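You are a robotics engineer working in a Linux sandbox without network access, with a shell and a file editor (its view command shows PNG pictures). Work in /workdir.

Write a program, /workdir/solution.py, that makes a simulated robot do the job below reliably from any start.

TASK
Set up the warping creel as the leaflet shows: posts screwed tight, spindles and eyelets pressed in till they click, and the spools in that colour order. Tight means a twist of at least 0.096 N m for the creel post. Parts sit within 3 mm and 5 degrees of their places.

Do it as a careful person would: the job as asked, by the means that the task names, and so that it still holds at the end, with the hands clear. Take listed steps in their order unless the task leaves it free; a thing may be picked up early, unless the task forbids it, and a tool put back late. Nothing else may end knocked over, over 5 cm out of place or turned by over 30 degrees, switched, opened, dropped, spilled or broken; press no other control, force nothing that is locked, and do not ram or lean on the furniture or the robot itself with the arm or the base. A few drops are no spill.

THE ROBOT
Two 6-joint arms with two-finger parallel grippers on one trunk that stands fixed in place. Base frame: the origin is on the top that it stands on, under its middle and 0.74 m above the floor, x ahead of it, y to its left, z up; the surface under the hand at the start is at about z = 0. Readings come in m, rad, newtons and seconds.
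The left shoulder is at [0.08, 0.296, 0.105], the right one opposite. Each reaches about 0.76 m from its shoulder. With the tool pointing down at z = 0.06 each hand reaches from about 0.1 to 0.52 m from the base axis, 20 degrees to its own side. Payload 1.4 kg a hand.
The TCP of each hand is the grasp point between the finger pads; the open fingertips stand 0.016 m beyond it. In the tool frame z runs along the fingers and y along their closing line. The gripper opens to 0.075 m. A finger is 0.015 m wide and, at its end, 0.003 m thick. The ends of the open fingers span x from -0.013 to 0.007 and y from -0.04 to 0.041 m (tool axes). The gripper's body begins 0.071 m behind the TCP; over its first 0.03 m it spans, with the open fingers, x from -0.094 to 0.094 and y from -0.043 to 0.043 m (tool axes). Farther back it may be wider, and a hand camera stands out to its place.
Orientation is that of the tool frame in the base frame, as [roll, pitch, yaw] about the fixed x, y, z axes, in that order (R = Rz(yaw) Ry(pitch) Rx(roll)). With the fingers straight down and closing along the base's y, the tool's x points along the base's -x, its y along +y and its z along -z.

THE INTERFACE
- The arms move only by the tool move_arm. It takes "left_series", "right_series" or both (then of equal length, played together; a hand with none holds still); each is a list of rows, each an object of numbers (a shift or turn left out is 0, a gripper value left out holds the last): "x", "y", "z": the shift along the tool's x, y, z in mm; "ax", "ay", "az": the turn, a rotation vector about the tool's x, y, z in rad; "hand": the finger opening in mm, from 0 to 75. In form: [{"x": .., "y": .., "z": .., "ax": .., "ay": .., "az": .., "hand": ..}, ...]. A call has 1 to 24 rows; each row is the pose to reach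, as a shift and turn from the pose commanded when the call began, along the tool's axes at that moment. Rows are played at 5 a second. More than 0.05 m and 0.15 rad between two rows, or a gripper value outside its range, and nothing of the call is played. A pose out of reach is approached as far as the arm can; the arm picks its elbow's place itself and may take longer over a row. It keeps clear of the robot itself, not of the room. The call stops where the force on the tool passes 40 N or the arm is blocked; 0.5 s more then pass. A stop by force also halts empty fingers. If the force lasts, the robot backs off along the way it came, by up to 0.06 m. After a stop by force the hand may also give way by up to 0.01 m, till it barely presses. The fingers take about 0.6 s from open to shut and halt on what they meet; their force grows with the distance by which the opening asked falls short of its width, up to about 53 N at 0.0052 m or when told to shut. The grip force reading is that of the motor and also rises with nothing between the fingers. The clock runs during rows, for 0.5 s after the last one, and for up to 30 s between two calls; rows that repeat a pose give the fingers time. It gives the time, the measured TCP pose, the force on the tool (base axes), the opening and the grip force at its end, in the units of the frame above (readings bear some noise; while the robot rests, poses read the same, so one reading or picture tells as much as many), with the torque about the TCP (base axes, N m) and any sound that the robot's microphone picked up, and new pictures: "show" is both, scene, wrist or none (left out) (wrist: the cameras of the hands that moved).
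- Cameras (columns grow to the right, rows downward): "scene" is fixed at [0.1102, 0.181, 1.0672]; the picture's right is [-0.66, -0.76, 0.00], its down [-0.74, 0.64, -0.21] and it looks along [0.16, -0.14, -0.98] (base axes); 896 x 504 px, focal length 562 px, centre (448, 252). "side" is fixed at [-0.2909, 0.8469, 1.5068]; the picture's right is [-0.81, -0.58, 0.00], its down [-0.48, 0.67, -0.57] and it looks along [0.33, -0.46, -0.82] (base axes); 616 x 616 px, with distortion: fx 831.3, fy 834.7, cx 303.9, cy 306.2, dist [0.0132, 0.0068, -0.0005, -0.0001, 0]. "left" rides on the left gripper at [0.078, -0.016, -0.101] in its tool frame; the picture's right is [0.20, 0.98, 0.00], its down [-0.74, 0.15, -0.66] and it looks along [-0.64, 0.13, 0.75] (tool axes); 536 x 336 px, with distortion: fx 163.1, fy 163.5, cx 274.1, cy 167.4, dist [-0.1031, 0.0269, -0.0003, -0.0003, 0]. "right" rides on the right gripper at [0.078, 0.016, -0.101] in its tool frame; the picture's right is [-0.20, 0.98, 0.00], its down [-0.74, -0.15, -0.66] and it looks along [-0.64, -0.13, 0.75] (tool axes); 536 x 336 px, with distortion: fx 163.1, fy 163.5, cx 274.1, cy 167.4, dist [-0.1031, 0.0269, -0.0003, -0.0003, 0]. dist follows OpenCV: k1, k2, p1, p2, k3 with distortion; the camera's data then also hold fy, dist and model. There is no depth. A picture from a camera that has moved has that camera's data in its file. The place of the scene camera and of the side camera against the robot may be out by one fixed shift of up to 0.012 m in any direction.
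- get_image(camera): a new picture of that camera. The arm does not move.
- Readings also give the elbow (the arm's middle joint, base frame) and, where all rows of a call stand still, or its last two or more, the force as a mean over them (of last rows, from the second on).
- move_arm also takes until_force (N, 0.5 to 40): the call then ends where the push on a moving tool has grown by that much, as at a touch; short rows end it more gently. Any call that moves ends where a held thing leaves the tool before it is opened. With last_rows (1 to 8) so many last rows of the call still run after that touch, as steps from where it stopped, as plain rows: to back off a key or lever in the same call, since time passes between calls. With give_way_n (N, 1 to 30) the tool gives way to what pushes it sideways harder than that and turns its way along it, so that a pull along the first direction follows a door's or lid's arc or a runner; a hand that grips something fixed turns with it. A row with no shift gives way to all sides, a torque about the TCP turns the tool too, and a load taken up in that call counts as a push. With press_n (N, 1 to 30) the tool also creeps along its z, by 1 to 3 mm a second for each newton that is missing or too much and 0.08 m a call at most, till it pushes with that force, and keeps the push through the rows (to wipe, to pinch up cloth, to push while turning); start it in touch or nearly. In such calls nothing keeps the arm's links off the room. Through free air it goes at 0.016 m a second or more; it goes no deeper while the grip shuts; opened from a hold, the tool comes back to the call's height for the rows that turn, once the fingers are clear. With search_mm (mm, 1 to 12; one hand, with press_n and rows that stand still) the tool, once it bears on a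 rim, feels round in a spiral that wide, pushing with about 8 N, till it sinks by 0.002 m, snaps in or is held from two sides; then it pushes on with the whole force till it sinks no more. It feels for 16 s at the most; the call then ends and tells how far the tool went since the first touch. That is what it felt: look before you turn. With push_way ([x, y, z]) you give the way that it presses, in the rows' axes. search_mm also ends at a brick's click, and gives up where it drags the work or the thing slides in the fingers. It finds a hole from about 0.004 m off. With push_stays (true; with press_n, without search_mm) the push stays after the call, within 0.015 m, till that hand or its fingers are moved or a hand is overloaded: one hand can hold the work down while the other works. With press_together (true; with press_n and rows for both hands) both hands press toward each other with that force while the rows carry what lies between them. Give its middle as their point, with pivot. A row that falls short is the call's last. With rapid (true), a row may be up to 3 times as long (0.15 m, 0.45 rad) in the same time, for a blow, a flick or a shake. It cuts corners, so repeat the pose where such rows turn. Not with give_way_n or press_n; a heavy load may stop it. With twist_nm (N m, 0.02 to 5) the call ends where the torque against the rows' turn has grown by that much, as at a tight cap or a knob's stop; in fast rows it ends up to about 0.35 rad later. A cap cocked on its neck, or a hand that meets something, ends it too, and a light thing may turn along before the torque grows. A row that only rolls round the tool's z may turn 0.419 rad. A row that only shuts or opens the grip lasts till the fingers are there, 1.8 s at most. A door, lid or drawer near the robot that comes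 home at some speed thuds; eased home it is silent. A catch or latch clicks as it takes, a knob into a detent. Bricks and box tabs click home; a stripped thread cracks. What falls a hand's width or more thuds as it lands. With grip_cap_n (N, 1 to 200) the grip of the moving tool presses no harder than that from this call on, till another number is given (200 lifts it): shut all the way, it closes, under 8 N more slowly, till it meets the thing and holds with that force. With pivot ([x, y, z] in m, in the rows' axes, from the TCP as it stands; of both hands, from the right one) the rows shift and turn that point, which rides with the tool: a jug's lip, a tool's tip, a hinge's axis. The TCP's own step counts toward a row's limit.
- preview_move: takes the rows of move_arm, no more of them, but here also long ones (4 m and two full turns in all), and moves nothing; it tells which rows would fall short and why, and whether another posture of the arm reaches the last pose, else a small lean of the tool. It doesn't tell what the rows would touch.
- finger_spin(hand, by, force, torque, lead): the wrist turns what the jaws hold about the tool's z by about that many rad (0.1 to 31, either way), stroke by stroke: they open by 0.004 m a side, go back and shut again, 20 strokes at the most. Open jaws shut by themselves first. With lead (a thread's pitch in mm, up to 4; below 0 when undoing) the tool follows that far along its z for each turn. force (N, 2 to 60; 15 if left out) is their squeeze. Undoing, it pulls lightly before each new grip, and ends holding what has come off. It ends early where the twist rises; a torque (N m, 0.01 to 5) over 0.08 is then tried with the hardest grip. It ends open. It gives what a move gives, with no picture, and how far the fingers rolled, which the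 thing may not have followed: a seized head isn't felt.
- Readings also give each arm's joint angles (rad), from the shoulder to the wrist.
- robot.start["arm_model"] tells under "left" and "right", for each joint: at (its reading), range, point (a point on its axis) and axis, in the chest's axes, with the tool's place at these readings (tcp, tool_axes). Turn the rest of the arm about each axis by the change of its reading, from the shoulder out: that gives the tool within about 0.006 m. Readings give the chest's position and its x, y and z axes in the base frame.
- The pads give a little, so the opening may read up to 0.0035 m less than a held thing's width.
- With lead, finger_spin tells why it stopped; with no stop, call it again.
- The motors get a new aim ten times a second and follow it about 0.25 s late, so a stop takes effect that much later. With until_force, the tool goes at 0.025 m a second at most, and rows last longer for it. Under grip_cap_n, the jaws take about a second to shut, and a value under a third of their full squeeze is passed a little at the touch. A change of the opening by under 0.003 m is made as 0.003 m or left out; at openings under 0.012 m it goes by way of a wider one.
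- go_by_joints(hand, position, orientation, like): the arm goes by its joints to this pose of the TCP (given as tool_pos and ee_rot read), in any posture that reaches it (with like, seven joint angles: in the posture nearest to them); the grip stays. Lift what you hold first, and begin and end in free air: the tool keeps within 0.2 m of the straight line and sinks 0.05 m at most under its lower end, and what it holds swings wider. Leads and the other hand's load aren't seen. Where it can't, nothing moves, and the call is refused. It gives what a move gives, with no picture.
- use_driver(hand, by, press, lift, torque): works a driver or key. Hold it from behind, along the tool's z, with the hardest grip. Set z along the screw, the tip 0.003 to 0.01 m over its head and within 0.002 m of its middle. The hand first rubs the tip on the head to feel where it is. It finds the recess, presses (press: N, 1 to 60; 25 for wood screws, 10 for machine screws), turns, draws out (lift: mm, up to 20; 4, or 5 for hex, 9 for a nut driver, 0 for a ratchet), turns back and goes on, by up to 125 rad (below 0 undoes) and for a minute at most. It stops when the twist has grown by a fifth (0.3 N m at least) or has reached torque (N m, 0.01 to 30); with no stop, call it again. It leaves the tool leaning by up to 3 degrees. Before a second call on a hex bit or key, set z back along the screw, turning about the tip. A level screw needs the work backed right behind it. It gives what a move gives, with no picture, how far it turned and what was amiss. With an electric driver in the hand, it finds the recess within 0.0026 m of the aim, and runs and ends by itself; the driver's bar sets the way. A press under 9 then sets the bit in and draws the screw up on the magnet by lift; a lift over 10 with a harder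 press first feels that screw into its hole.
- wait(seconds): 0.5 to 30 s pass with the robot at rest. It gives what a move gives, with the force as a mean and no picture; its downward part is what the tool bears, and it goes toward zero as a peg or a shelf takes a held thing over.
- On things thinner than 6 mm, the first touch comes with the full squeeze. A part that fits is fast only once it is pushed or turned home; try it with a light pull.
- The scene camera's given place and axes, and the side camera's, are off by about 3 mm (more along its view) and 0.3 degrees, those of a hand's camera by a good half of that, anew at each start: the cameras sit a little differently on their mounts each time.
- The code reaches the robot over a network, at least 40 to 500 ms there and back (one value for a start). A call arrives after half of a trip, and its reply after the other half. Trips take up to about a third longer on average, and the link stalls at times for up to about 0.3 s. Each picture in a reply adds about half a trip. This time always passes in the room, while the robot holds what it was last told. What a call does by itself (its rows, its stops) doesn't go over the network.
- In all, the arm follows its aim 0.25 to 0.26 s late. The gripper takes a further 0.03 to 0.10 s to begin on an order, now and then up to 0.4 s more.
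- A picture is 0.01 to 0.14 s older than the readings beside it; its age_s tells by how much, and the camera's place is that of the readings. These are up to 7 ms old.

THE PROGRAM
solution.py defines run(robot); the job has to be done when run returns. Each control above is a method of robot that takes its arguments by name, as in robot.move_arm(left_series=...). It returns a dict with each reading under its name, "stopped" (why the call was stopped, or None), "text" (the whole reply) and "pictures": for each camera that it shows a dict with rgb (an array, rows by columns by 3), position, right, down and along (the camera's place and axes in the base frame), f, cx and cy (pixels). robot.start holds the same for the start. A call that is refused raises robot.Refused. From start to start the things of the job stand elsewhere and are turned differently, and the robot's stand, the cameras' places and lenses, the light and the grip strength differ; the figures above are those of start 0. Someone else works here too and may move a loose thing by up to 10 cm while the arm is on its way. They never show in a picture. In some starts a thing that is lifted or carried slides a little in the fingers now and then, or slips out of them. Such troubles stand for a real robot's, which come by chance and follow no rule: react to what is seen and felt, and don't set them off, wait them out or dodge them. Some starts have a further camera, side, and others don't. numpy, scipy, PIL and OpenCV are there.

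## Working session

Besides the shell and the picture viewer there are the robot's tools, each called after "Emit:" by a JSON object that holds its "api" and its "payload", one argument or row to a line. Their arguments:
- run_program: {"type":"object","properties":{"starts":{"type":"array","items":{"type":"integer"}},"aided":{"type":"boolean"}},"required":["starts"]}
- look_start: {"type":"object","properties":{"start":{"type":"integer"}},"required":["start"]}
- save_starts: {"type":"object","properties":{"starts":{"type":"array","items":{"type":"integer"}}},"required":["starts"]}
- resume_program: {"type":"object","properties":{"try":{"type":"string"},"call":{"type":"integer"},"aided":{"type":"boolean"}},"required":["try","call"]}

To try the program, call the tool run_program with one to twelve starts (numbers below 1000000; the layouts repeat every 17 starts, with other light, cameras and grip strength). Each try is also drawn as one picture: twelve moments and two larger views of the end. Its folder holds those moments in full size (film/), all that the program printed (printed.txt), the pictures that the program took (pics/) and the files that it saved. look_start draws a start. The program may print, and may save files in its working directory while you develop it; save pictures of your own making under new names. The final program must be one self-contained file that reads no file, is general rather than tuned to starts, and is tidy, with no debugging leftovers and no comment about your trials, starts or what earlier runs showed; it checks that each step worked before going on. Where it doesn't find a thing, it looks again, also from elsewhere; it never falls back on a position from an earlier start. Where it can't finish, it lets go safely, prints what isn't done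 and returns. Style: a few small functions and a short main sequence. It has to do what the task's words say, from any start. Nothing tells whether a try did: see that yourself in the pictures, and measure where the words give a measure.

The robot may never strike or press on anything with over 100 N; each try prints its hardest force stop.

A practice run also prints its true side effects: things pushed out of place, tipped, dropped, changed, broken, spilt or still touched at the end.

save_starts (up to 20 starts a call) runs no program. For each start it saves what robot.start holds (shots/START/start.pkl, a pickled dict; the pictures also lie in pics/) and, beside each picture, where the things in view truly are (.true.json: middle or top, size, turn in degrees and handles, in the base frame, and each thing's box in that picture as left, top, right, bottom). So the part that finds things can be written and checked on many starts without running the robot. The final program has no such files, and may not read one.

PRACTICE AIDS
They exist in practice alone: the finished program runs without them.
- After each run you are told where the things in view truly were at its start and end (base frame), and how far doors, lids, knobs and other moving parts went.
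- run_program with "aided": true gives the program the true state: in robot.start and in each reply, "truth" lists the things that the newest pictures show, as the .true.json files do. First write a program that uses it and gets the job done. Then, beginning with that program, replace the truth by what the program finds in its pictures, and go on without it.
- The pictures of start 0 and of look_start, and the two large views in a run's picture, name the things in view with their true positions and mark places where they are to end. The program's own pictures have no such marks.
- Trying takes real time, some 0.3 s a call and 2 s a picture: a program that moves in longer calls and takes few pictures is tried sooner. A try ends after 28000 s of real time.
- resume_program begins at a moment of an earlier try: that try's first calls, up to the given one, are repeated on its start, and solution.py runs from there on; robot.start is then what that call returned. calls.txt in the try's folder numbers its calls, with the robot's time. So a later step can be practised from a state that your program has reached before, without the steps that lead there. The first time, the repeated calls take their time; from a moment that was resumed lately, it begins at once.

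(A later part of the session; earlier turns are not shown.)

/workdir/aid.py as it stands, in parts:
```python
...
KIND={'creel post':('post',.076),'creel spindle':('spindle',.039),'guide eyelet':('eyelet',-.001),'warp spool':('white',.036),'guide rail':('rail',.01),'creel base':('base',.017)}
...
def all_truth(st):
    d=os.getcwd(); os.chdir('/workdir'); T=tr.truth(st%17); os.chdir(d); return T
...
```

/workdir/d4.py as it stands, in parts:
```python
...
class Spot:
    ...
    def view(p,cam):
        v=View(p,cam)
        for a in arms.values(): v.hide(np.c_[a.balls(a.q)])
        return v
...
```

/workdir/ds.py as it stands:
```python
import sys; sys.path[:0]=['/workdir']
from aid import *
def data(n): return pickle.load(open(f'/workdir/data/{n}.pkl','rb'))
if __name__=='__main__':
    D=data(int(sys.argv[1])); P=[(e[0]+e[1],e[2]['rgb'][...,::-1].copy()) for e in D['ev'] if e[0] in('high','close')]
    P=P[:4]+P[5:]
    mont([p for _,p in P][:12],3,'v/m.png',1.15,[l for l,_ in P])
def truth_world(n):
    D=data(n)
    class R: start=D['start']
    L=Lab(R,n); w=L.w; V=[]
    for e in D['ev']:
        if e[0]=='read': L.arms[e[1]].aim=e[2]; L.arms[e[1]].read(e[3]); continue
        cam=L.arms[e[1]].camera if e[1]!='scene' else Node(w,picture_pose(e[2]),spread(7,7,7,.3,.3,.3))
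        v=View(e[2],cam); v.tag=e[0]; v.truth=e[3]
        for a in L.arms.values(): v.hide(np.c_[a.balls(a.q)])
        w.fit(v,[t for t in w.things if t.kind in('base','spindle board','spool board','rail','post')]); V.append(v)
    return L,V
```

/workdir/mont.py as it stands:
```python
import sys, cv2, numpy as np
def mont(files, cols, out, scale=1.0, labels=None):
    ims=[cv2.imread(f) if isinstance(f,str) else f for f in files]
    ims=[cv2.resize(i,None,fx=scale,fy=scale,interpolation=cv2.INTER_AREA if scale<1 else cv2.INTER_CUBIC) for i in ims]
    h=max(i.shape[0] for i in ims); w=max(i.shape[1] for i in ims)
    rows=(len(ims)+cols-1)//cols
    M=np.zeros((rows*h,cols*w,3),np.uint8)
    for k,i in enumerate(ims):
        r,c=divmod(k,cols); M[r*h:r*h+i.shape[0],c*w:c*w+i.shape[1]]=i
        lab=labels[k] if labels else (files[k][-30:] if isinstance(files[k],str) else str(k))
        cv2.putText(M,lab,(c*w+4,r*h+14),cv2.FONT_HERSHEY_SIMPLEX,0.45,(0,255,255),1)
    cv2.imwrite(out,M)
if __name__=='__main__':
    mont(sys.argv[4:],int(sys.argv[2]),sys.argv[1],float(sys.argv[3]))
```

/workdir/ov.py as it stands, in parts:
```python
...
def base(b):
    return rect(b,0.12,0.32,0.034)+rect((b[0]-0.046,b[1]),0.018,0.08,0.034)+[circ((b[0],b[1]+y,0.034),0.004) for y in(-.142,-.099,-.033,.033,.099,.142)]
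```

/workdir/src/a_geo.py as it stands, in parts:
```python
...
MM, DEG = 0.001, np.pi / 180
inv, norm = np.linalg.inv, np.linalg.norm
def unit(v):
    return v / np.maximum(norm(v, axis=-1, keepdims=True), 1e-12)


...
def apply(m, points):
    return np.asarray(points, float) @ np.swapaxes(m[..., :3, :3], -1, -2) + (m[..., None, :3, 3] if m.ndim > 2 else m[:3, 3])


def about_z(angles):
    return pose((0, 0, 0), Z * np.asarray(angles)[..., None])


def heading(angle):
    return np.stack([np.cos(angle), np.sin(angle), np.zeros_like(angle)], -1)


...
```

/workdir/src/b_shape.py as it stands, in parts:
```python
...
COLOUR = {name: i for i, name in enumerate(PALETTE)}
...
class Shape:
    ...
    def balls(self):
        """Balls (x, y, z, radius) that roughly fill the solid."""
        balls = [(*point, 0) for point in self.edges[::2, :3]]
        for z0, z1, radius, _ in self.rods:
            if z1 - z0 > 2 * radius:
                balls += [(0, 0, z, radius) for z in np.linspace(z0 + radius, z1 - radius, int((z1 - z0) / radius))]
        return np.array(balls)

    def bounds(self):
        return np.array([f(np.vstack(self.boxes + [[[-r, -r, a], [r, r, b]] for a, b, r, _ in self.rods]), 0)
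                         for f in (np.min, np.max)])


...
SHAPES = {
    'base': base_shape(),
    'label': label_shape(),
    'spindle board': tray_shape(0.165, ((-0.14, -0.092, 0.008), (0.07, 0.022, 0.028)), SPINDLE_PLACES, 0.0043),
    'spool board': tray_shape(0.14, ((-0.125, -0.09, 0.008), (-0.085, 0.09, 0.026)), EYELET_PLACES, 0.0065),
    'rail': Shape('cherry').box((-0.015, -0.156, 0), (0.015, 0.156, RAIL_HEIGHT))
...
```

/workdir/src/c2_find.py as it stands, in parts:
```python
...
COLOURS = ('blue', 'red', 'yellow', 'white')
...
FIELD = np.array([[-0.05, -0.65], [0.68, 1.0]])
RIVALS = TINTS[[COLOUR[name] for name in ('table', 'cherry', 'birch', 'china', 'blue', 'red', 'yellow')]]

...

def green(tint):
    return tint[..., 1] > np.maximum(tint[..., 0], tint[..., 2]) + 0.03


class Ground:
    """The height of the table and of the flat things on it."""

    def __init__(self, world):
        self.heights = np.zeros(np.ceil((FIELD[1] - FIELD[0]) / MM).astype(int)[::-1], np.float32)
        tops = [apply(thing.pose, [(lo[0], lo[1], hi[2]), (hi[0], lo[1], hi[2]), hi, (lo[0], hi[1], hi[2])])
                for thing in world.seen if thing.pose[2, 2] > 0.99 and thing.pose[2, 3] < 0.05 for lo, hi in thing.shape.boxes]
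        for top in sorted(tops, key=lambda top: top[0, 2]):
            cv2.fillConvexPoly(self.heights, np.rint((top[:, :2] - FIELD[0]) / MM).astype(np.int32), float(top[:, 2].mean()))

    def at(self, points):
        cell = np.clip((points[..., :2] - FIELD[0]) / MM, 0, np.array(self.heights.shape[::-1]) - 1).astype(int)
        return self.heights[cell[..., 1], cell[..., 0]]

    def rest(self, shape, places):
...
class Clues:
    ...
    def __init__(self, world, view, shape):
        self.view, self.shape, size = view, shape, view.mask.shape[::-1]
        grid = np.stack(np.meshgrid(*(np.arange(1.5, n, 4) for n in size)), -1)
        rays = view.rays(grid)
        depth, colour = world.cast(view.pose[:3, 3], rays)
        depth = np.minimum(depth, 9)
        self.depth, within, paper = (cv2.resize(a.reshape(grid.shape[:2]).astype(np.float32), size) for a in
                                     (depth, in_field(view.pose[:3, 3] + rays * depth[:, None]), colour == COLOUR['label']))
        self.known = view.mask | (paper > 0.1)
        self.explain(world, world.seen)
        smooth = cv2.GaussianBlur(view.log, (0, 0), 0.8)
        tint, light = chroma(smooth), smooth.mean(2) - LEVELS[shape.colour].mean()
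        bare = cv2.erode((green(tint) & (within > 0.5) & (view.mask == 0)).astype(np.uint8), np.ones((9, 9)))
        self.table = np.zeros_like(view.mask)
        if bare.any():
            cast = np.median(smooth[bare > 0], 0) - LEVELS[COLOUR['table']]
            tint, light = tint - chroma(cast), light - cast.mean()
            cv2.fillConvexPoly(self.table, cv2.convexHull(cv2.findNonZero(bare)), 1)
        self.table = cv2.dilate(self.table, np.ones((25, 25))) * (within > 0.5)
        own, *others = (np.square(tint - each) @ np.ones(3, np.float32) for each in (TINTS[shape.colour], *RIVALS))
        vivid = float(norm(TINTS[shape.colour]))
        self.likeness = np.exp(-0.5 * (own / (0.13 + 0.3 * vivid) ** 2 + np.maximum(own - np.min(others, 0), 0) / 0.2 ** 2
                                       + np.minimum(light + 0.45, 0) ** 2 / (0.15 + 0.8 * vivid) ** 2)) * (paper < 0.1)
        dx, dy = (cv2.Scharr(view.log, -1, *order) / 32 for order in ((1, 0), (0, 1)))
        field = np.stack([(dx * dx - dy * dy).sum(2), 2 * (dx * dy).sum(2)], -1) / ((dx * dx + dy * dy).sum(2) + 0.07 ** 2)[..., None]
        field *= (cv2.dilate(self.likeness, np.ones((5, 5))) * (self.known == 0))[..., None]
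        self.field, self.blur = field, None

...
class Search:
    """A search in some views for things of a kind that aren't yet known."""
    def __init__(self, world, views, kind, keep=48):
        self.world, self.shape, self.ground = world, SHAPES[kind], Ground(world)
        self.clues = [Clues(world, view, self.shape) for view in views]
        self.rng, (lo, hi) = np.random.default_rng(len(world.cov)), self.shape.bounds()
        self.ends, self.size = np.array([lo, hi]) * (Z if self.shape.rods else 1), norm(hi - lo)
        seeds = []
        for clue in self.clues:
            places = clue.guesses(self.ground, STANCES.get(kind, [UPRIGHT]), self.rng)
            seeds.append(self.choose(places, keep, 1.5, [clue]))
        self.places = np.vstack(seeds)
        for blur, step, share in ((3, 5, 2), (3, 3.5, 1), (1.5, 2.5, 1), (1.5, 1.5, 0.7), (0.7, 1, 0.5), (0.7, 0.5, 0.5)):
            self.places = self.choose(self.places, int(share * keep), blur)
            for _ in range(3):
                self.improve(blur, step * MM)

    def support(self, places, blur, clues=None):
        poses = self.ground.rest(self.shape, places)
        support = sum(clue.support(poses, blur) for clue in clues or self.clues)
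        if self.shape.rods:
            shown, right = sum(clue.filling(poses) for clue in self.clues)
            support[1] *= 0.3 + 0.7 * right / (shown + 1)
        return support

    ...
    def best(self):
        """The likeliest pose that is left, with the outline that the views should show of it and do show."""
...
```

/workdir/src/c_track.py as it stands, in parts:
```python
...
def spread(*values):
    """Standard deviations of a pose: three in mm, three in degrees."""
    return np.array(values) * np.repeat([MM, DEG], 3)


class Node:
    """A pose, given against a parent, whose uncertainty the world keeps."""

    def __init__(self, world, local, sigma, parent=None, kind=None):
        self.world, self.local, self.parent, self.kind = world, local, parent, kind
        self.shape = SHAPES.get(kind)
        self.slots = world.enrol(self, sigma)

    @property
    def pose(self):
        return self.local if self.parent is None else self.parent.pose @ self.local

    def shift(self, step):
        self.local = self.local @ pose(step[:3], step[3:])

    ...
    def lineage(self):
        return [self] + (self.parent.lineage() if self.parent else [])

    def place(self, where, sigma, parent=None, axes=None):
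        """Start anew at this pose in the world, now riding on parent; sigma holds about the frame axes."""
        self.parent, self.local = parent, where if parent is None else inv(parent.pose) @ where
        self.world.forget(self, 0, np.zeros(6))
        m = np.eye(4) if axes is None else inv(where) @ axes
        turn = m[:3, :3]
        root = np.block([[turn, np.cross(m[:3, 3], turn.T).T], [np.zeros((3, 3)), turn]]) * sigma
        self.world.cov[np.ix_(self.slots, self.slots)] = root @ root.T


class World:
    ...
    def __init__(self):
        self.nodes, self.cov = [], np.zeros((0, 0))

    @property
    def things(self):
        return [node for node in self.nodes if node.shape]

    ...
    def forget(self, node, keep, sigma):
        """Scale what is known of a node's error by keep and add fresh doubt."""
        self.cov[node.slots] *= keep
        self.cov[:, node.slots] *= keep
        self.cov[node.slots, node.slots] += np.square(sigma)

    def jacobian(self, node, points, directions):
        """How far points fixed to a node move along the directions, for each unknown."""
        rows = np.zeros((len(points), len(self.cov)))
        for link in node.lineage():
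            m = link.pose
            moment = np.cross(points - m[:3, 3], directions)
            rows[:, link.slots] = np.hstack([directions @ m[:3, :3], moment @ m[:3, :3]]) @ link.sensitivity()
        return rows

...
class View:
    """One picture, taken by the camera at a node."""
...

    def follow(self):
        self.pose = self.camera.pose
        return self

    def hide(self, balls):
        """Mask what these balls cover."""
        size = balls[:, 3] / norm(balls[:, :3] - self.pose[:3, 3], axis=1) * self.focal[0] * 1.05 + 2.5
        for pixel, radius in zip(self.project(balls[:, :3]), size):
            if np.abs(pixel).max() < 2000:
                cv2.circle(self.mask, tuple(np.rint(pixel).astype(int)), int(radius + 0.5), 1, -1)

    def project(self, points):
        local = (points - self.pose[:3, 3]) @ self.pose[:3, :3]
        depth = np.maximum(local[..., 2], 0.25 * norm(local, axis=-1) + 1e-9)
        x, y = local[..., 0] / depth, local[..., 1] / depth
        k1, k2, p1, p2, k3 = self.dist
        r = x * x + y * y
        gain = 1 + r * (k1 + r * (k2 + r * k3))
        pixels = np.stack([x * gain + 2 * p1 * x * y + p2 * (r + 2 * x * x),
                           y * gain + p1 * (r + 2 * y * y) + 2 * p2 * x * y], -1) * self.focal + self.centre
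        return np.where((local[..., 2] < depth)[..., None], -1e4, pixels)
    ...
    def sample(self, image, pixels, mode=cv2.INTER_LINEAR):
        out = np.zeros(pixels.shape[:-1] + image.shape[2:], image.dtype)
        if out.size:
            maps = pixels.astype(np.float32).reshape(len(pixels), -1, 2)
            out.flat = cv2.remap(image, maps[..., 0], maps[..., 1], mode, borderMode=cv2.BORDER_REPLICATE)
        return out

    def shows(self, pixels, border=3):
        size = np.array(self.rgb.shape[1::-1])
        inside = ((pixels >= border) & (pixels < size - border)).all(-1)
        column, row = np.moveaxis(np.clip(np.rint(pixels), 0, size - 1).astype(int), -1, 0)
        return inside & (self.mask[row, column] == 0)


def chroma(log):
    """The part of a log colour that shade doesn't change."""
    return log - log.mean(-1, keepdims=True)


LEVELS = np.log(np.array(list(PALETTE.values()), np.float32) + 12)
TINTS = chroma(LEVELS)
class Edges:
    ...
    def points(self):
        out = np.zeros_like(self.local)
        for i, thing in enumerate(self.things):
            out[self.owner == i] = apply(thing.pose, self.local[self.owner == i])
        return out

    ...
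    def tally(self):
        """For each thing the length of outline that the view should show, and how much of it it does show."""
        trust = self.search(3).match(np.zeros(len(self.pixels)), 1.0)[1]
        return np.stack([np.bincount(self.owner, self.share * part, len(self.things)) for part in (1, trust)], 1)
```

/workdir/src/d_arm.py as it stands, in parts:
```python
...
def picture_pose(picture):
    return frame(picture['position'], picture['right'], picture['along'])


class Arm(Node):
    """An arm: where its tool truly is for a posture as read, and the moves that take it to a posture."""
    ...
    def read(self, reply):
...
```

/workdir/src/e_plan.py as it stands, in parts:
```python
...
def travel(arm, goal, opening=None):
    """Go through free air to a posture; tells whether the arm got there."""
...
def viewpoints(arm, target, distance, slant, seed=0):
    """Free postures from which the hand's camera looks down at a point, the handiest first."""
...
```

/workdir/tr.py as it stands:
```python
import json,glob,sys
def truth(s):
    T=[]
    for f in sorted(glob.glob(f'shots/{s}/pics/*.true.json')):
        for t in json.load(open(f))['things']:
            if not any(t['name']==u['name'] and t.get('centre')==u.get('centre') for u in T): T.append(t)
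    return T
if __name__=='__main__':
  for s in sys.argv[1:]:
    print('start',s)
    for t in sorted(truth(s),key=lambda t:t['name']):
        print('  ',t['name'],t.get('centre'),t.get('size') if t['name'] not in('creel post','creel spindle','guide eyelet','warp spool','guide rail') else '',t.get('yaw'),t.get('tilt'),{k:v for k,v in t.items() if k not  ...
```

```bash
cd /workdir && python3 - <<'E'
p='src/c_track.py'; s=open(p).read()
s=s.replace('''    """A pose, given against a parent, whose uncertainty the world keeps."""

    def __init__(self, world, local, sigma, parent=None, kind=None):
        self.world, self.local, self.parent, self.kind = world, local, parent, kind
        self.shape = SHAPES.get(kind)
''','''    """A pose, given against a parent, whose uncertainty the world keeps; a thing if it has a kind."""

    def __init__(self, world, local=None, sigma=(0,) * 6, parent=None, kind=None):
        self.world, self.parent, self.kind, self.shape = world, parent, kind, SHAPES.get(kind)
        self.known, self.local, self.trust = local is not None, np.eye(4) if local is None else local, 0
''')
s=s.replace('''        self.world.forget(self, 0, np.zeros(6))
''','''        self.known, self.trust = True, 0
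        self.world.forget(self, 0, np.zeros(6))
''')
s=s.replace("return [node for node in self.nodes if node.shape]","return [node for node in self.nodes if node.shape and node.known]")
s=s.replace('''    def follow(self):
        self.pose = self.camera.pose
        return self
''','''    def follow(self):
        if self.camera:
            self.pose = self.camera.pose
        return self

    @cached_property
    def cast(self):
        """The colour of the light, judged by the green table."""
        green = self.log[..., 1] > np.maximum(self.log[..., 0], self.log[..., 2]) + 0.03
        green = cv2.erode((green & (self.mask == 0)).astype(np.uint8), np.ones((9, 9))) > 0
        return np.median(self.log[green], 0) - LEVELS[COLOUR['table']] if green.sum() > 200 else np.zeros(3, np.float32)

    def balanced(self):
        return cv2.GaussianBlur(self.log, (0, 0), 0.8) - self.cast

    def table(self):
        """The pixels that show bare table."""
        like = norm(chroma(self.balanced()) - TINTS[COLOUR['table']], axis=2) < 0.1
        return cv2.erode((like & (self.mask == 0)).astype(np.uint8), np.ones((3, 3)))
''')
s=s.replace("        for link in node.lineage():\n","        for link in node.lineage() if node else []:\n")
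s=s.replace("        self.nodes, self.cov = [], np.zeros((0, 0))\n","        self.nodes, self.cov = [], np.zeros((0, 0))\n")
open(p,'w').write(s)

p='src/c2_find.py'; s=open(p).read()
s=s.replace('''def green(tint):
    return tint[..., 1] > np.maximum(tint[..., 0], tint[..., 2]) + 0.03


class Ground:
    """The height of the table and of the flat things on it."""

    def __init__(self, world):
        self.heights = np.zeros(np.ceil((FIELD[1] - FIELD[0]) / MM).astype(int)[::-1], np.float32)
        tops = [apply(thing.pose, [(lo[0], lo[1], hi[2]), (hi[0], lo[1], hi[2]), hi, (lo[0], hi[1], hi[2])])
                for thing in world.seen if thing.pose[2, 2] > 0.99 and thing.pose[2, 3] < 0.05 for lo, hi in thing.shape.boxes]
        for top in sorted(tops, key=lambda top: top[0, 2]):
            cv2.fillConvexPoly(self.heights, np.rint((top[:, :2] - FIELD[0]) / MM).astype(np.int32), float(top[:, 2].mean()))

    def at(self, points):
        cell = np.clip((points[..., :2] - FIELD[0]) / MM, 0, np.array(self.heights.shape[::-1]) - 1).astype(int)
        return self.heights[cell[..., 1], cell[..., 0]]
''','''def bare_table(view):
    """The cells of the grid at which a view shows the bare table."""
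    pixels = view.project(GRID)
    return view.shows(pixels) & (view.sample(view.table(), pixels, cv2.INTER_NEAREST) > 0)


def on_map(grid, points):
    """Values of a map of the field at points."""
    size = np.array(grid.shape[::-1])
    cell = np.clip((points[..., :2] - FIELD[0]) / (FIELD[1] - FIELD[0]) * size, 0, size - 1).astype(int)
    return grid[cell[..., 1], cell[..., 0]]


class Ground:
    """The height of the table and of the flat things on it."""

    def __init__(self, world):
        self.heights = np.zeros(np.rint((FIELD[1] - FIELD[0]) / MM).astype(int)[::-1], np.float32)
        tops = [apply(thing.pose, [(lo[0], lo[1], hi[2]), (hi[0], lo[1], hi[2]), hi, (lo[0], hi[1], hi[2])])
                for thing in world.things if thing.pose[2, 2] > 0.99 for lo, hi in thing.shape.boxes]
        for top in sorted((top for top in tops if top[0, 2] < 0.06), key=lambda top: top[0, 2]):
            cv2.fillConvexPoly(self.heights, np.rint((top[:, :2] - FIELD[0]) / MM).astype(np.int32), float(top[:, 2].mean()))

    def at(self, points):
        return on_map(self.heights, points)
''')
s=s.replace("RIVALS =","CELL = 5 * MM\nGRID = np.stack(np.meshgrid(*(np.arange(lo + CELL / 2, hi, CELL) for lo, hi in FIELD.T), [0]), -1)[:, :, 0]\nRIVALS =")
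a=s.index("        smooth = cv2.GaussianBlur(view.log"); b=s.index("        own, *others")
s=s[:a]+'''        self.table, bare, smooth = np.zeros_like(view.mask), view.table() * (within > 0.5), view.balanced()
        if bare.any():
            cv2.fillConvexPoly(self.table, cv2.convexHull(cv2.findNonZero(bare)), 1)
        self.table = cv2.dilate(self.table, np.ones((25, 25))) * (within > 0.5)
        tint, light = chroma(smooth), smooth.mean(2) - LEVELS[shape.colour].mean()
'''+s[b:]
s=s.replace('''        self.rng, (lo, hi) =''','''        self.plain = cv2.GaussianBlur((world.bare | (self.ground.at(GRID) > 0)).astype(np.float32), (0, 0), 0.03 / CELL)
        self.rng, (lo, hi) =''')
s=s.replace("np.random.default_rng(len(world.cov))","world.rng")
s=s.replace("support[1] *= 0.3 + 0.7 * right / (shown + 1)","support[1] *= (0.3 + 0.7 * right / (shown + 1)) * np.clip(2.5 * on_map(self.plain, places) - 0.5, 0, 1)")
open(p,'w').write(s)
p='src/b_shape.py'; s=open(p).read()
print([l for l in s.split('\n') if 'foot' in l])
E
cat > d6.py <<'E'
from ds import *
import time
def load(n):
    w,T,V=pickle.load(open('data/w%d.pkl'%n,'rb'))
    for t in w.nodes: t.known=True
    for t in w.things: t.shape=SHAPES[t.kind]
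    for v in V: v.camera=None
    if T['base'].local[0,0]<0: T['base'].local=T['base'].local@about_z(np.pi)
    Node(w,np.eye(4),np.zeros(6),T['base'],'label')
    w.bare=np.any([bare_table(v) for v in V],0); w.rng=np.random.default_rng(0)
    return w,T,V
def centre(kind,m):
    h={k:h for k,h in KIND.values()}['white' if kind in COLOURS else kind]
    return apply(m,Z*h)
def miss(n,w,T,kind,m,last=None):
    name={k:nm for nm,(k,h) in KIND.items()}['white' if kind in COLOURS else kind]
    b=np.r_[dev.BASES[n],0]; B=T['base'].pose
    c=apply(inv(B),centre(kind,m))+b
    TT=[t for t in all_truth(n) if t['name']==name]
    t=min(TT,key=lambda t:norm(np.array(t['centre'])-c))
    return norm(np.array(t['centre'])-c)*1000,0
if __name__=='__main__':
  for n in map(int,sys.argv[1:]):
    w,T,V=load(n); print('layout',n,len(V)); line=''
    cv2.imwrite('v/bare%d.png'%n,np.uint8(np.dstack([w.bare*255,Ground(w).at(GRID)*5000,w.bare*0]))[::-1,::-1].transpose(1,0,2))
    for kind,cnt in(('leaflet',1),('rail',1),('post',2),*[(c,1) for c in COLOURS],('spindle',4),('eyelet',4)):
        out=[]; t0=time.time(); S=Search(w,V,kind)
        for k in range(cnt+1):
            m,a,b=S.best()
            e='%.0f'%miss(n,w,T,kind,m)[0] if kind!='leaflet' else ''
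            if k<cnt or b>8: out.append('%s[%.0f %.2f %s]'%('' if k<cnt else '|',b,b/(a+1e-9),e))
            if k<cnt and b>.3*a: Node(w,m,np.zeros(6),kind=kind)
        if kind not in('leaflet','rail','blue','red','yellow'): line+=' '+kind[:2]+''.join(out)+('\n' if kind in('white',) else '')
    print(line,'%.1fs'%(time.time()-t0),flush=True)
E
export OMP_NUM_THREADS=1; (python3 d6.py 0 1 10 12 > v/a.txt & python3 d6.py 4 6 15 16 > v/b.txt; wait; cat v/a.txt v/b.txt); python3 mont.py v/m.png 2 2 v/bare{0,1,10,12,4,6,15,16}.png
```

```text
["    'foot': Shape('unknown').box((-0.04, -0.1, 0), (0.04, 0.1, 0.022), seen=False).rod(0, 0.15, 0.042),"]
layout 0 15
 po[90 0.57 0][88 0.53 1]|[40 0.41 948] wh[126 0.63 1]|[30 0.32 267]
 sp[183 0.67 1][141 0.63 2][138 0.65 3][56 0.43 2]|[32 0.36 568] ey[82 0.61 1][55 0.55 2][32 0.37 2][17 0.29 9]|[17 0.29 9] 4.5s
layout 1 15
 po[91 0.54 1][85 0.52 1] wh[74 0.54 1]|[43 0.38 192]
 sp[120 0.63 4][110 0.67 2][89 0.59 3][44 0.40 1]|[39 0.29 743] ey[33 0.36 1][28 0.37 1][13 0.39 1][18 0.31 4]|[12 0.28 316] 4.8s
layout 10 15
 po[46 0.54 0][50 0.44 1]|[31 0.36 479] wh[103 0.59 0]|[46 0.33 181]
 sp[103 0.75 1][73 0.58 3][84 0.49 1][69 0.60 4]|[38 0.29 780] ey[43 0.49 1][40 0.42 1][24 0.35 2][17 0.36 2]|[22 0.28 221] 4.8s
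layout 12 15
 po[85 0.59 0][75 0.49 1] wh[62 0.51 1]|[63 0.32 171]
 sp[99 0.58 2][89 0.68 2][75 0.66 3][64 0.59 2]|[52 0.25 854] ey[46 0.42 1][43 0.39 14][43 0.39 1][21 0.34 2]|[29 0.28 128] 4.8s
layout 4 15
 po[100 0.62 0][73 0.53 0]|[11 0.26 1003] wh[118 0.60 1]|[31 0.32 276]
 sp[70 0.60 1][60 0.51 1][35 0.45 4][32 0.34 4]|[25 0.27 779] ey[49 0.49 2][41 0.45 0][29 0.37 2][15 0.32 3]|[13 0.32 161] 4.6s
layout 6 15
 po[81 0.54 1][71 0.42 2] wh[33 0.33 1]
 sp[76 0.56 2][54 0.55 3][64 0.41 2][31 0.29 126]|[31 0.29 126] ey[33 0.43 1][32 0.37 2][11 0.29 12][11 0.29 12]|[11 0.29 12] 4.7s
layout 15 15
 po[89 0.53 0][76 0.48 2]|[48 0.27 949] wh[101 0.62 1]|[45 0.32 282]
 sp[109 0.68 1][93 0.74 2][86 0.63 2][58 0.42 0]|[43 0.25 867] ey[38 0.41 3][30 0.46 1][30 0.37 4][30 0.37 2] 4.8s
layout 16 15
 po[58 0.62 1][54 0.54 1]|[32 0.34 424] wh[90 0.56 0]|[26 0.29 190]
 sp[111 0.67 1][95 0.69 2][81 0.60 1][83 0.55 0]|[29 0.30 698] ey[61 0.47 1][48 0.39 2][41 0.38 1][32 0.44 3] 4.9s
```

View /workdir/v/m.png

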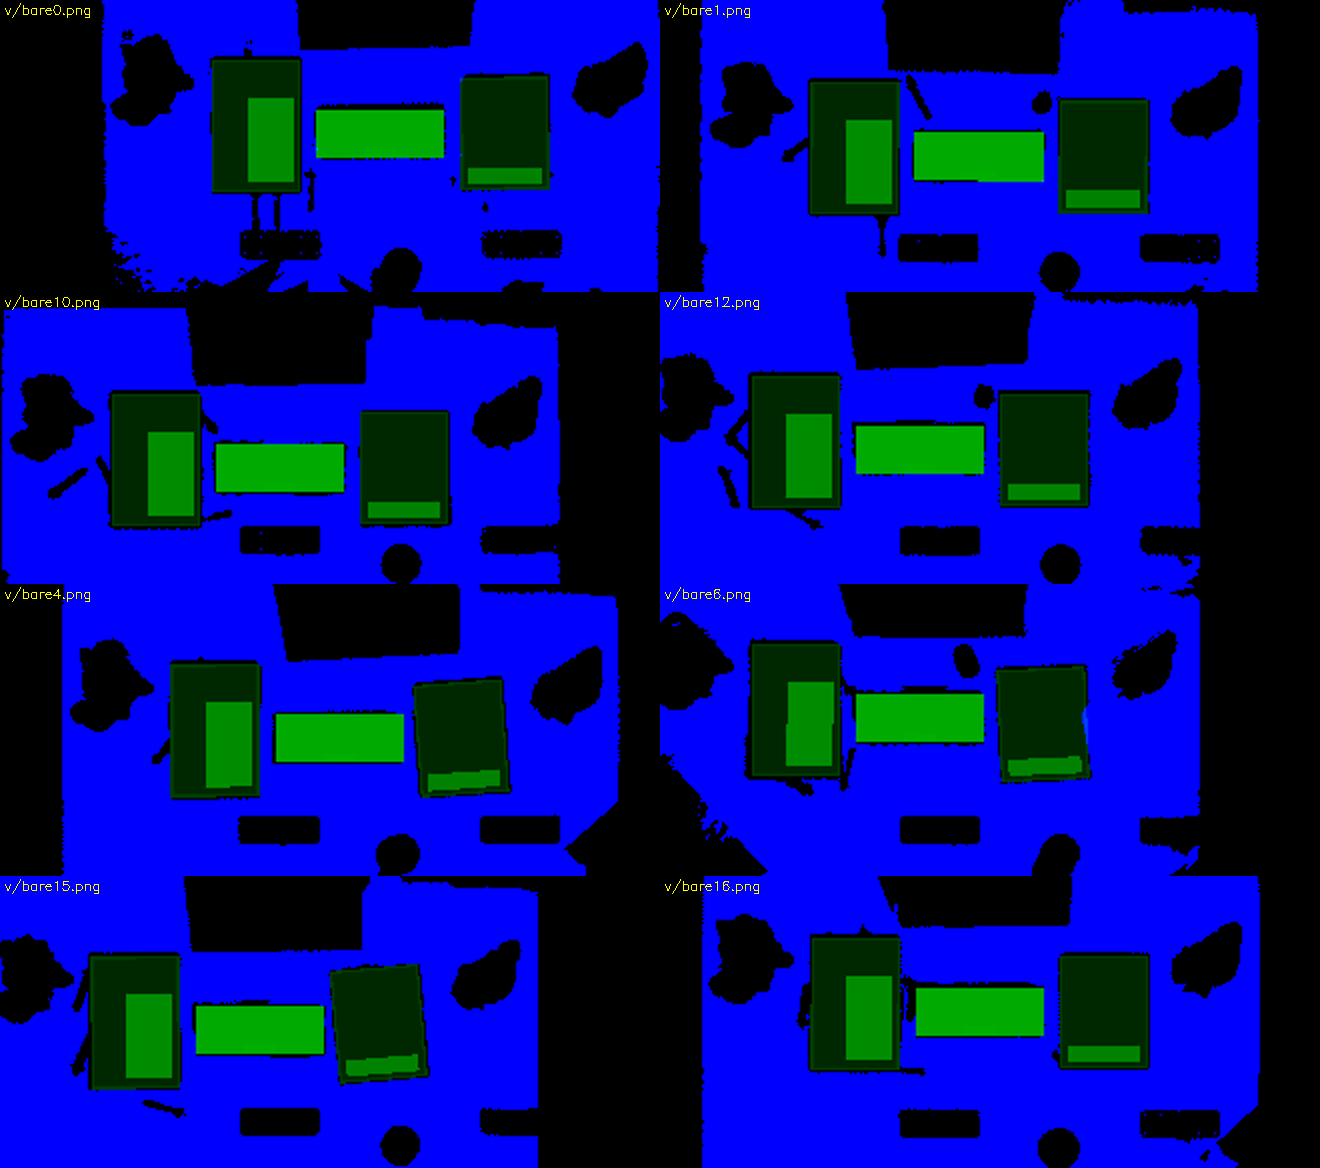

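```bash
cd /workdir && ls runs/012_start13 runs/014_start13 | head -40; for r in 012 014; do echo == $r; grep -v '^  look' runs/${r}_start13/printed.txt | cut -c1-200 | tail -32; done; cat t1.py | head -40
```

```text
runs/012_start13:
calls.txt
film
film.png
o001.png
o002.png
o003.png
o004.png
o005.png
o006.png
o007.png
o008.png
o009.png
o010.png
pics
printed.txt
s0.pkl
s1.pkl
s2.pkl
s3.pkl
s4.pkl
s5.pkl
s6.pkl
s7.pkl
s8.pkl
solution.py

runs/014_start13:
calls.txt
film
film.png
o001.png
pics
printed.txt
solution.py
== 012
   lag [ 0.37 -0.56  0.35  0.75 -0.12  0.68] F [ 3.82 -2.02  2.64] T [-0.02, 0.0, 0.07] 7.4 [] [(0.111, 175.0, 0)]
SAVED s2 call 51
grip t 133.3 tcp [288.75 288.51 159.02] F [1.52 0.75 1.  ] T [-0.03, 0.13, -0.06] open 19.1 grip 12.6 []
   lag [-0.19  0.07 -0.44 -0.32  0.49  0.7 ] F [-4.18  0.88 -0.01] T [-0.04, -0.07, 0.07] 12.3 [] [(0.111, 92.0, 0)]
   lag [-0.16 -0.67  0.64  0.61  0.38  0.63] F [5.12 0.08 3.  ] T [0.03, 0.13, 0.06] 12.3 [] [(0.111, 8.0, 0)]
   lag [ 0.15 -0.76  0.58  0.64  0.5   0.61] F [ 2.36 -1.44  2.65] T [-0.1, -0.12, 0.07] 12.3 [] [(0.11, -70.0, 0)]
SAVED s3 call 59
grip t 158.8 tcp [288.94 289.34 158.18] F [1.82 0.68 1.4 ] T [0.06, 0.02, -0.02] open 19.1 grip 11.9 []
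   lag [-0.26  0.27 -0.67  0.02  0.59  0.57] F [-3.78  0.23 -0.23] T [-0.04, -0.01, 0.1] 12.2 [] [(0.11, -153.0, 0)]
   lag [-0.37 -0.89  0.73  0.78  0.16  0.57] F [3.29 0.65 1.44] T [-0.01, -0.12, 0.09] 11.7 [] [(0.11, 123.0, 0)]
   lag [ 0.29 -1.    0.62  0.63 -0.13  1.13] F [ 3.24 -1.13  1.36] T [-0.12, -0.03, 0.07] 12.0 [] [(0.11, 45.0, 0)]
SAVED s4 call 67
grip t 184.1 tcp [289.09 289.88 158.45] F [1.16 0.61 0.54] T [0.08, 0.02, -0.01] open 19.5 grip 6.5 []
   lag [-0.25  0.24 -0.57  0.18  0.56  0.62] F [-3.3   0.46  0.  ] T [-0.01, -0.02, 0.08] 6.4 [] [(0.11, -39.0, 0)]
   lag [-0.14 -0.73  0.66  0.83  0.24  0.67] F [5.39 0.51 3.17] T [-0.1, 0.02, 0.08] 6.6 [] [(0.109, -123.0, 0)]
   lag [ 0.22 -0.62  0.59  0.51 -0.41  0.99] F [ 2.86 -2.79  1.99] T [-0.01, -0.08, 0.08] 6.5 [] [(0.109, -157.0, 0)]
SAVED s5 call 75
grip t 209.6 tcp [289.08 289.12 158.88] F [2.1  1.17 1.71] T [-0.02, 0.05, -0.04] open 19.1 grip 17.3 []
   lag [-0.5   0.3  -0.59  0.03  0.41  1.3 ] F [-4.85  0.79  0.08] T [-0.08, -0.02, 0.16] 17.6 [] [(0.109, -171.0, 0)]
   lag [-0.52 -0.88  0.86  0.42  0.4   1.25] F [4.14 0.93 1.92] T [-0.08, 0.01, 0.19] 16.4 [] [(0.109, -171.0, 0)]
   lag [ 0.04 -0.9   0.87  0.5   0.05  1.4 ] F [ 1.42 -2.69  2.91] T [0.01, -0.08, 0.18] 16.1 [] [(0.109, -171.0, 0)]
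SAVED s6 call 83
grip t 234.4 tcp [289.06 289.46 158.91] F [2.35 0.75 1.16] T [0.02, 0.25, -0.02] open 18.7 grip 33.3 []
   lag [-0.52  0.17 -0.28  0.46  1.37  2.23] F [-4.17  1.54  0.01] T [-0.01, -0.11, 0.3] 32.9 [] [(0.109, -171.0, 0)]
   lag [-0.51 -0.33  0.75  1.98 -0.56  1.55] F [ 4.98 -0.49  3.34] T [-0.06, 0.0, 0.22] 32.6 [] [(0.109, -171.0, 0)]
   lag [ 0.31 -0.82  0.82  0.71 -0.98  2.49] F [ 3.41 -3.91  2.82] T [-0.07, 0.12, 0.37] 33.3 [] [(0.109, -171.0, 0)]
SAVED s7 call 91
grip t 258.7 tcp [288.86 290.09 159.52] F [3.24 1.35 2.84] T [-0.04, 0.28, -0.06] open 18.7 grip 59.3 []
   lag [-0.71  0.34 -0.4   0.57  1.01  3.16] F [-2.69  0.8  -0.34] T [0.06, 0.04, 0.45] 59.2 [] [(0.109, -171.0, 0)]
   lag [-0.53 -0.5   0.82  1.65 -0.17  3.  ] F [5.65 1.49 4.04] T [-0.29, 0.05, 0.44] 58.6 [] [(0.109, -171.0, 0)]
   lag [ 0.37 -0.69  0.87  0.75 -1.54  3.82] F [ 4.33 -3.28  2.91] T [-0.08, 0.27, 0.58] 58.9 [] [(0.109, -171.0, 0)]
SAVED s8 call 99
== 014
taken
3 F [-1.2  0.6  2.8] T [0.01, -0.01, -0.01] dq [-0.12 -0.02 -0.02 -0.02 -0.16 -0.11] rel [0.71 0.29 0.73] (array([0., 0., 0.]), 1)
6 F [0.4 0.4 6.4] T [0.03, 0.11, -0.02] dq [-0.11  0.04 -0.01 -0.08 -0.15  0.01] rel [0.42 0.48 0.58] (array([0., 0., 0.]), 1)
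9 F [0.2 0.8 8. ] T [0.08, 0.12, -0.03] dq [-0.14  0.08  0.02 -0.12 -0.21 -0.02] rel [0.01 0.47 0.62] (array([0., 0., 0.]), 1)
12 F [ 0.7 -0.9 12.8] T [0.1, 0.21, -0.01] dq [-0.1  -0.02  0.18 -0.29 -0.26 -0.09] rel [-0.31  0.58  0.5 ] (array([0., 0., 0.]), 1)
16 F [-1.3  0.5 14.8] T [0.11, 0.24, 0.0] dq [-0.01  0.11  0.16 -0.31 -0.21 -0.01] rel [-0.86  0.38  0.56] (array([0., 0., 0.]), 1)
   [call 30] ['heard: snap']
20 F [-3.9  1.7 16.1] T [-0.11, -0.01, 0.04] dq [-0.1   0.17  0.49 -0.65 -0.32 -0.1 ] rel [-1.59  0.46 -0.81] (array([ 0.,  0., -1.]), 0)
24 F [-0.7 -0.7 21.8] T [0.09, 0.21, 0.02] dq [-0.09  0.19  0.55 -0.72 -0.31  0.03] rel [-2.2   0.32 -0.66] (array([ 0.,  0., -1.]), 0)
28 F [-0.9 -0.2 24.1] T [0.15, 0.26, 0.02] dq [-0.03  0.26  0.61 -0.8  -0.41 -0.02] rel [-2.54  0.62 -0.82] (array([ 0.,  0., -1.]), 0)
32 F [-1.1  0.1 28.4] T [0.08, 0.35, 0.01] dq [-0.11  0.39  1.04 -0.93 -0.39 -0.  ] rel [-5.19  1.14 -2.66] (array([ 0.,  0., -1.]), 0)
36 F [-0.5  0.4 25.4] T [-0.22, 0.36, 0.06] dq [-0.19  1.73  2.06 -3.09 -0.56 -0.09] rel [ -2.18  -0.24 -13.27] (array([ 0.,  0., -1.]), 0)
15 F [-0.3 -1.4  6.3] T [-0.31, 0.06, 0.02] dq [-0.14  1.46  1.81 -2.71 -0.5  -0.04] rel [  1.13   0.72 -13.41] (array([ 0.,  0., -1.]), 0)
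0 F [-1.9  0.6 -7.7] T [-0.21, -0.19, -0.03] dq [-0.11  1.39  1.35 -1.92 -0.12 -0.02] rel [  1.33   0.42 -11.48] (array([0., 0., 0.]), 0)
[   1.07    0.36  -12.83   -0.29    0.69 -160.39]
-3 F [ 1.1  0.6 -9. ] T [-0.05, -0.16, -0.04] dq [-0.16  1.28  1.21 -1.67 -0.12 -0.06] rel [  1.01   0.27 -12.02] (array([0., 0., 0.]), 0)
-6 F [  1.1   0.  -10.2] T [0.08, -0.13, 0.04] dq [ 0.05  1.2   0.81 -0.76 -0.35  0.02] rel [-0.16  2.6  -9.78] (array([-1.,  1.,  3.]), 1)
-9 F [  0.9   0.7 -10.8] T [0.02, -0.16, -0.01] dq [-0.12  1.14  0.3   0.53 -0.39 -0.05] rel [-3.25  4.23 -6.78] (array([-4.,  2.,  5.]), 2)
-12 F [-0.4 -1.  -9.9] T [0.16, -0.08, 0.01] dq [-0.06  0.31 -0.03  1.32 -0.31  0.02] rel [-4.11  4.85 -1.89] (array([-5.,  3., 10.]), 2)
0 F [ 0.3  0.2 -3.8] T [-0.02, 0.02, 0.07] dq [ 0.01  0.73  0.3  -1.   -1.38  0.03] rel [ 5.08  4.29 -5.34] (array([3., 3., 7.]), 2)
import sys; sys.path[:0]=['/workdir']
from aid import *
import a_geo
a_geo.HIGH[2]=float(sys.argv[1])
S=pickle.load(open('v/replay.pkl','rb'))
leans=np.array([l for l in range(-130,131,10) if abs(l)>=40]); print(leans)
fmt=lambda v:' '.join('%4.1f'%x if np.isfinite(x) else '   .' for x in v)
for w,V in S[:2]:
    arms=[n for n in w.nodes if isinstance(n,Arm)]; base=w.things[0]
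    for n in w.things: n.shape=SHAPES[n.kind]
    turns=about_z(np.arange(0,360,10)*DEG)
    for kind,h in(('spindle',.05),('eyelet',.0065)):
        grip=GRIPS[kind]; holds=np.array([grasp_pose(h,l*DEG,.0115) for l in leans])
        for n in w.things:
            if n.kind==kind:
              for a in arms:
                v=ease(a,n.pose@turns@holds[:,None],grip.width+grip.spare,.02,[n]).max(1)
                if np.isfinite(v).any() or a.side=='left': print(kind,a.side[0],'pick',fmt(v),n.pose[:3,3])
        for y in ROW:
          for a in arms:
            goal=base.pose@pose([0,y,{'eyelet':.206,'spindle':.034}[kind]]); v=ease(a,goal@turns@holds[:,None],grip.width+grip.spare,.02,[]).max(1)
            if np.isfinite(v).any() or a.side=='left': print(kind,a.side[0],'put ',fmt(v),goal[:3,3])
```

```bash
cd /workdir && cat runs/012_start13/solution.py runs/014_start13/solution.py; cat dev.py | head -30
```

```text
import sys; sys.path[:0]=['/workdir']
from aid import *
def run(robot):
    L=restore(robot,'/workdir/runs/010_start13/in.pkl'); a=L.arms['left']; seat=L.seat; post=min(L.T['post'],key=lambda t:t.pose[1,3])
    screw(L,a,post,seat)
def screw(L,a,post,seat):
    ang=np.arange(-180,180,6.5)*DEG+a.q[0]
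    for k,force in enumerate((10,10,10,10,10,10,20,35,60)):
        Q=a.posture(seat.at(.125)@about_z(ang)@DOWN@pose((-PAD,0,0))); Q=Q[usable(Q)][::-1]
        if k==0: print(len(Q),Q[0],Q[-1]); assert travel(a,Q[0],.04); look(a)
        else: a.play(Q[::-1],.034)
        a.grip(0,force); L.say(a,'grip')
        for part in np.array_split(Q[1:],3):
            a.play(part,rest=2); r=a.reply
            print('   lag',a.strain/DEG,'F',a.force,'T',r['left_wrist_torque'],r['left_grasp_force'],extra(r),[(t['centre'][2],t['yaw'],t['tilt']) for t in r['truth'] if t['name']=='creel post' and t['centre'][2]>.105])
        a.grip(.034); look(a); L.save('s%d'%k)
import sys; sys.path[:0]=['/workdir']
from aid import *
def run(robot):
    L=restore(robot,'/workdir/runs/013_start13/in.pkl'); a=L.arms['left']; sp=L.sp; seat=L.seat; c=L.b+[0,.033,.073]
    print(robot.start['text'][-600:])
    q0=a.q.copy(); J=joint_moments(link_frames(q0,a.side),apply(inv(a.foot()),seat.at()[:3,3]),-Z)
    for F in (3,6,9,12,16,20,24,28,32,36,15,0):
        q=q0+J*F*(1/STIFFNESS+np.abs(a.error[12:18]))
        a.call([forward(q,a.side)]*2)
        print(F,'F',a.force,'T',a.reply['left_wrist_torque'],'dq',(a.q-q0)/DEG,'rel',twist(inv(seat.at())@sp.pose)[:3]/MM,tru(a,'creel spindle',c),flush=True)
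    look(a); print(twist(inv(seat.at())@sp.pose)/U)
    for F in (-3,-6,-9,-12,0):
        q=q0+J*F*(1/STIFFNESS+np.abs(a.error[12:18]))
        a.call([forward(q,a.side)]*2)
        print(F,'F',a.force,'T',a.reply['left_wrist_torque'],'dq',(a.q-q0)/DEG,'rel',twist(inv(seat.at())@sp.pose)[:3]/MM,tru(a,'creel spindle',c),flush=True)
import sys,pickle; sys.path[:0]=['/workdir','/workdir/src']
from b_shape import *
import tr
np.set_printoptions(precision=4,suppress=True,linewidth=170)
def load(s): return pickle.load(open(f'/workdir/shots/{s}/start.pkl','rb'))
BASES={0:(.337,.05),1:(.287,.2),2:(.337,.15),4:(.287,.15),5:(.337,.3),6:(.337,.35),7:(.287,.2),8:(.337,.05),9:(.337,.05),10:(.237,.3),11:(.337,.15),12:(.287,.35),13:(.287,.15),14:(.287,.3),15:(.287,.35),16:(.337,.2)}
def nominal(st):
    b=np.r_[BASES[st%17],0]
    o=[('base',pose(b)),('spindle board',pose(b+[.02,.31,0])),('spool board',pose(b+[0,-.31,0])),('leaflet',frame(b+[.215,0,0],-Y,[-np.cos(.52),0,np.sin(.52)]))]
    o+=[('rail',pose(b+[.02,.376,.008],Z*np.pi/2))]+[('post',pose(b+[.02+x,.31+y,.028])) for x,y in POST_PLACES]
    return o
def clearance(q,side,opening,obs):
    F=link_frames(q,side); B=[(F[-1],hand_balls(side,opening))]+[(F[i],b) for i,b in LINK_BALLS.items()]
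    P=np.concatenate([apply(f,b[:,:3]) for f,b in B],-2); r=np.concatenate([b[:,3] for f,b in B])
    d=P[...,2]-r
    for n,m in obs: d=np.minimum(d,SHAPES[n].distance(apply(inv(m),P))-r)
    return d.min(-1)
```

```bash
cd /workdir && git init -q 2>/dev/null; printf 'runs\npics\nshots\ndata\nv\nstart0\n__pycache__\n' > .gitignore; mv src/g_skill.py old_g_skill.txt; cat > src/g_look.py <<'E'
from f_grasp import *

# ---------------------------------------------------------------- looking

FIXTURES = ('base', 'spindle board', 'spool board')
PARTS = ('rail', 'post', 'post', *COLOURS, *['spindle'] * 4, *['eyelet'] * 4)
PARKED = np.array([1, -0.6, 0, 1.4, 0, 0])
# Where the leaflet draws the spools, from left to right, in two of its panels.
DRAWN = np.array([[(0, -0.1256 - 0.0168 * i, 0.203 - 0.0025 * i), (0, -0.0234 - 0.0172 * i, 0.0685 - 0.0023 * i)] for i in range(4)])


class Snag(Exception):
    """A step didn't work out."""


def need(condition, complaint):
    if not condition:
        raise Snag(complaint)


class Shop(World):
    """The robot and the things of the job."""

    def __init__(self, robot):
        super().__init__()
        self.robot, self.rng, self.bare = robot, np.random.default_rng(0), np.zeros(GRID.shape[:2], bool)
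        self.arms = [Arm(self, robot, side) for side in SHOULDER]
        self.scene = Node(self, picture_pose(robot.start['pictures']['scene']), spread(7, 7, 7, 0.3, 0.3, 0.5))
        for kind, place in (('mast', 0 * X), ('unseen', 0 * X), *(('foot', at * [1, 1, 0]) for at in SHOULDER.values())):
            Node(self, pose(place), kind=kind)
        for kind in (*FIXTURES, 'label', 'leaflet', 'wall', *PARTS):
            Node(self, kind=kind)
        self.base = self['base']

    def __getitem__(self, kind):
        return next(node for node in self.nodes if node.kind == kind)

    def missing(self, kind):
        return [node for node in self.nodes if node.kind == kind and not node.known]

    def loose(self, kinds=PARTS):
        return [thing for thing in self.things if thing.kind in kinds and thing.parent is None]

    def look(self, arm=None, picture=None):
        """Take a picture with a hand's camera, else the scene camera, and bring the model into line with it."""
        name = arm.side if arm else 'scene'
        view = View(picture or self.robot.get_image(camera=name)['pictures'][name], arm.camera if arm else self.scene)
        for each in self.arms:
            view.hide(np.c_[each.balls(each.q)])
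        things = [thing for thing in self.seen if thing.kind != 'leaflet' or self['unseen'].known]
        view.tally = self.fit(view, things) if things else {}
        if view.fitted:
            self.bare |= bare_table(view)
            for thing, (expected, shown) in view.tally.items():
                thing.trust = min(thing.trust + shown - 0.17 * expected, 2)
        if arm:
            view.camera = None
        return view


def park(arm):
    """Fold the arm up out of the way; tells whether it got there."""
    goal = PARKED * np.r_[np.sign(SHOULDER[arm.side][1]), np.ones(5)]
    return norm(goal - arm.q) < 0.1 or travel(arm, goal) or travel(arm, goal * np.r_[0, np.ones(5)])


def turn_of(arm):
    """Make room for this arm."""
    for other in arm.world.arms:
        if other is not arm:
            park(other)
    return arm


def view_of(shop, point, distance, arm=None, aside=None):
    """Views (one or none) of a point by a hand's camera, if possible from another side than the view aside."""
    arms = [arm] if arm else sorted(shop.arms, key=lambda arm: abs(norm(point - SHOULDER[arm.side]) - 0.3))
    for arm, more in itertools.product(arms, (0, 0.05, 0.1, 0.2)):
        for q in viewpoints(arm, point, distance + more, aside and aside.pose[:3, 3])[:3]:
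            if travel(turn_of(arm), q, 0.075):
                return [view for view in [shop.look(arm)] if view.fitted or not shop.base.known]
    return []


def middle(thing):
    return apply(thing.pose, thing.shape.bounds().mean(0))


def locate(shop, kind, views):
    """Put the missing things of a kind where these views show them."""
    search = views and shop.missing(kind) and Search(shop, views, kind)
    for thing in shop.missing(kind) if search else []:
        where, expected, shown = search.best()
        if shown < 0.32 * expected or shown < (12 if kind == 'eyelet' else 20):
            break
        flat = kind in (*FIXTURES, 'leaflet')
        thing.place(where, spread(2, 2, 0, 0, 0, 0.7) * (kind != 'base') if flat else spread(2, 2, 1.5, 2, 2, 2),
                    axes=pose(middle_of(thing.shape, where)))
        for view in views:
            shop.fit(view, [thing])
        shop.forget(thing, 1, spread(0.7, 0.7, 0, 0, 0, 0.2) * (kind != 'base') if flat else spread(0.7, 0.7, 0.7, 1, 1, 1))


def hunt(shop, kind, near, views, enough=1):
    """Look round a place, ever wider, till enough things of a kind are known."""
    for i in range(14):
        locate(shop, kind, [view for view in views if view.camera][-2:] + [view for view in views if not view.camera][-6:])
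        if len(shop.loose([kind])) >= enough:
            return
        for turn in (2.4 * i, 2.4 * i + np.pi):
            spot = near + 0.11 * np.sqrt(i + 0.5) * heading(turn)
            views += view_of(shop, np.clip(spot, [0.1, -0.55, 0], [0.5, 0.85, 0]), 0.24)
        del views[2:-8]
    raise Snag('no %s is to be seen' % kind)


def shade(views, points):
    """The mean balanced colour of points, by those views that show them."""
    total, count = np.zeros(points.shape), np.zeros(points.shape[:-1])
    for view in views:
        pixels, sight = view.project(points), points - view.pose[:3, 3]
        depth = view.world.cast(view.pose[:3, 3], unit(sight).reshape(-1, 3))[0].reshape(count.shape)
        weight = view.shows(pixels) * (depth > norm(sight, axis=-1) - 4 * MM) * (view.focal[0] / norm(sight, axis=-1)) ** 2
        total, count = total + weight[..., None] * view.sample(view.balanced(), pixels), count + weight
    with np.errstate(invalid='ignore'):
        return total.sum(-2) / count.sum(-1)[..., None]
E
grep -n "viewpoints" -A9 src/e_plan.py | head -12
```

```text
124:def viewpoints(arm, target, distance, slant, seed=0):
125-    """Free postures from which the hand's camera looks down at a point, the handiest first."""
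126-    rng, n = np.random.default_rng(seed), 1500
127-    lean = heading(rng.uniform(0, 2 * np.pi, n)) * (slant * np.sqrt(rng.uniform(0, 1, n)))[:, None]
128-    eye = pose(target, lean) @ pose((0, 0, 0), Z * rng.uniform(0, 2 * np.pi, (n, 1))) @ pose(Z * distance) @ DOWN
129-    q = arm.posture(eye @ pose((0, 0, 0), rng.normal([-0.1, 0, 0], [0.1, 0.15, 0], (n, 3))) @ inv(arm.camera.local))
130-    q = q[usable(q) & (joint_room(q) > 0.08)][:150]
131-    q = q[clearance(arm, q, load=load_of(arm)) > TRANSIT] if len(q) else q
132-    return q[np.argsort(effort(arm, q))]
```

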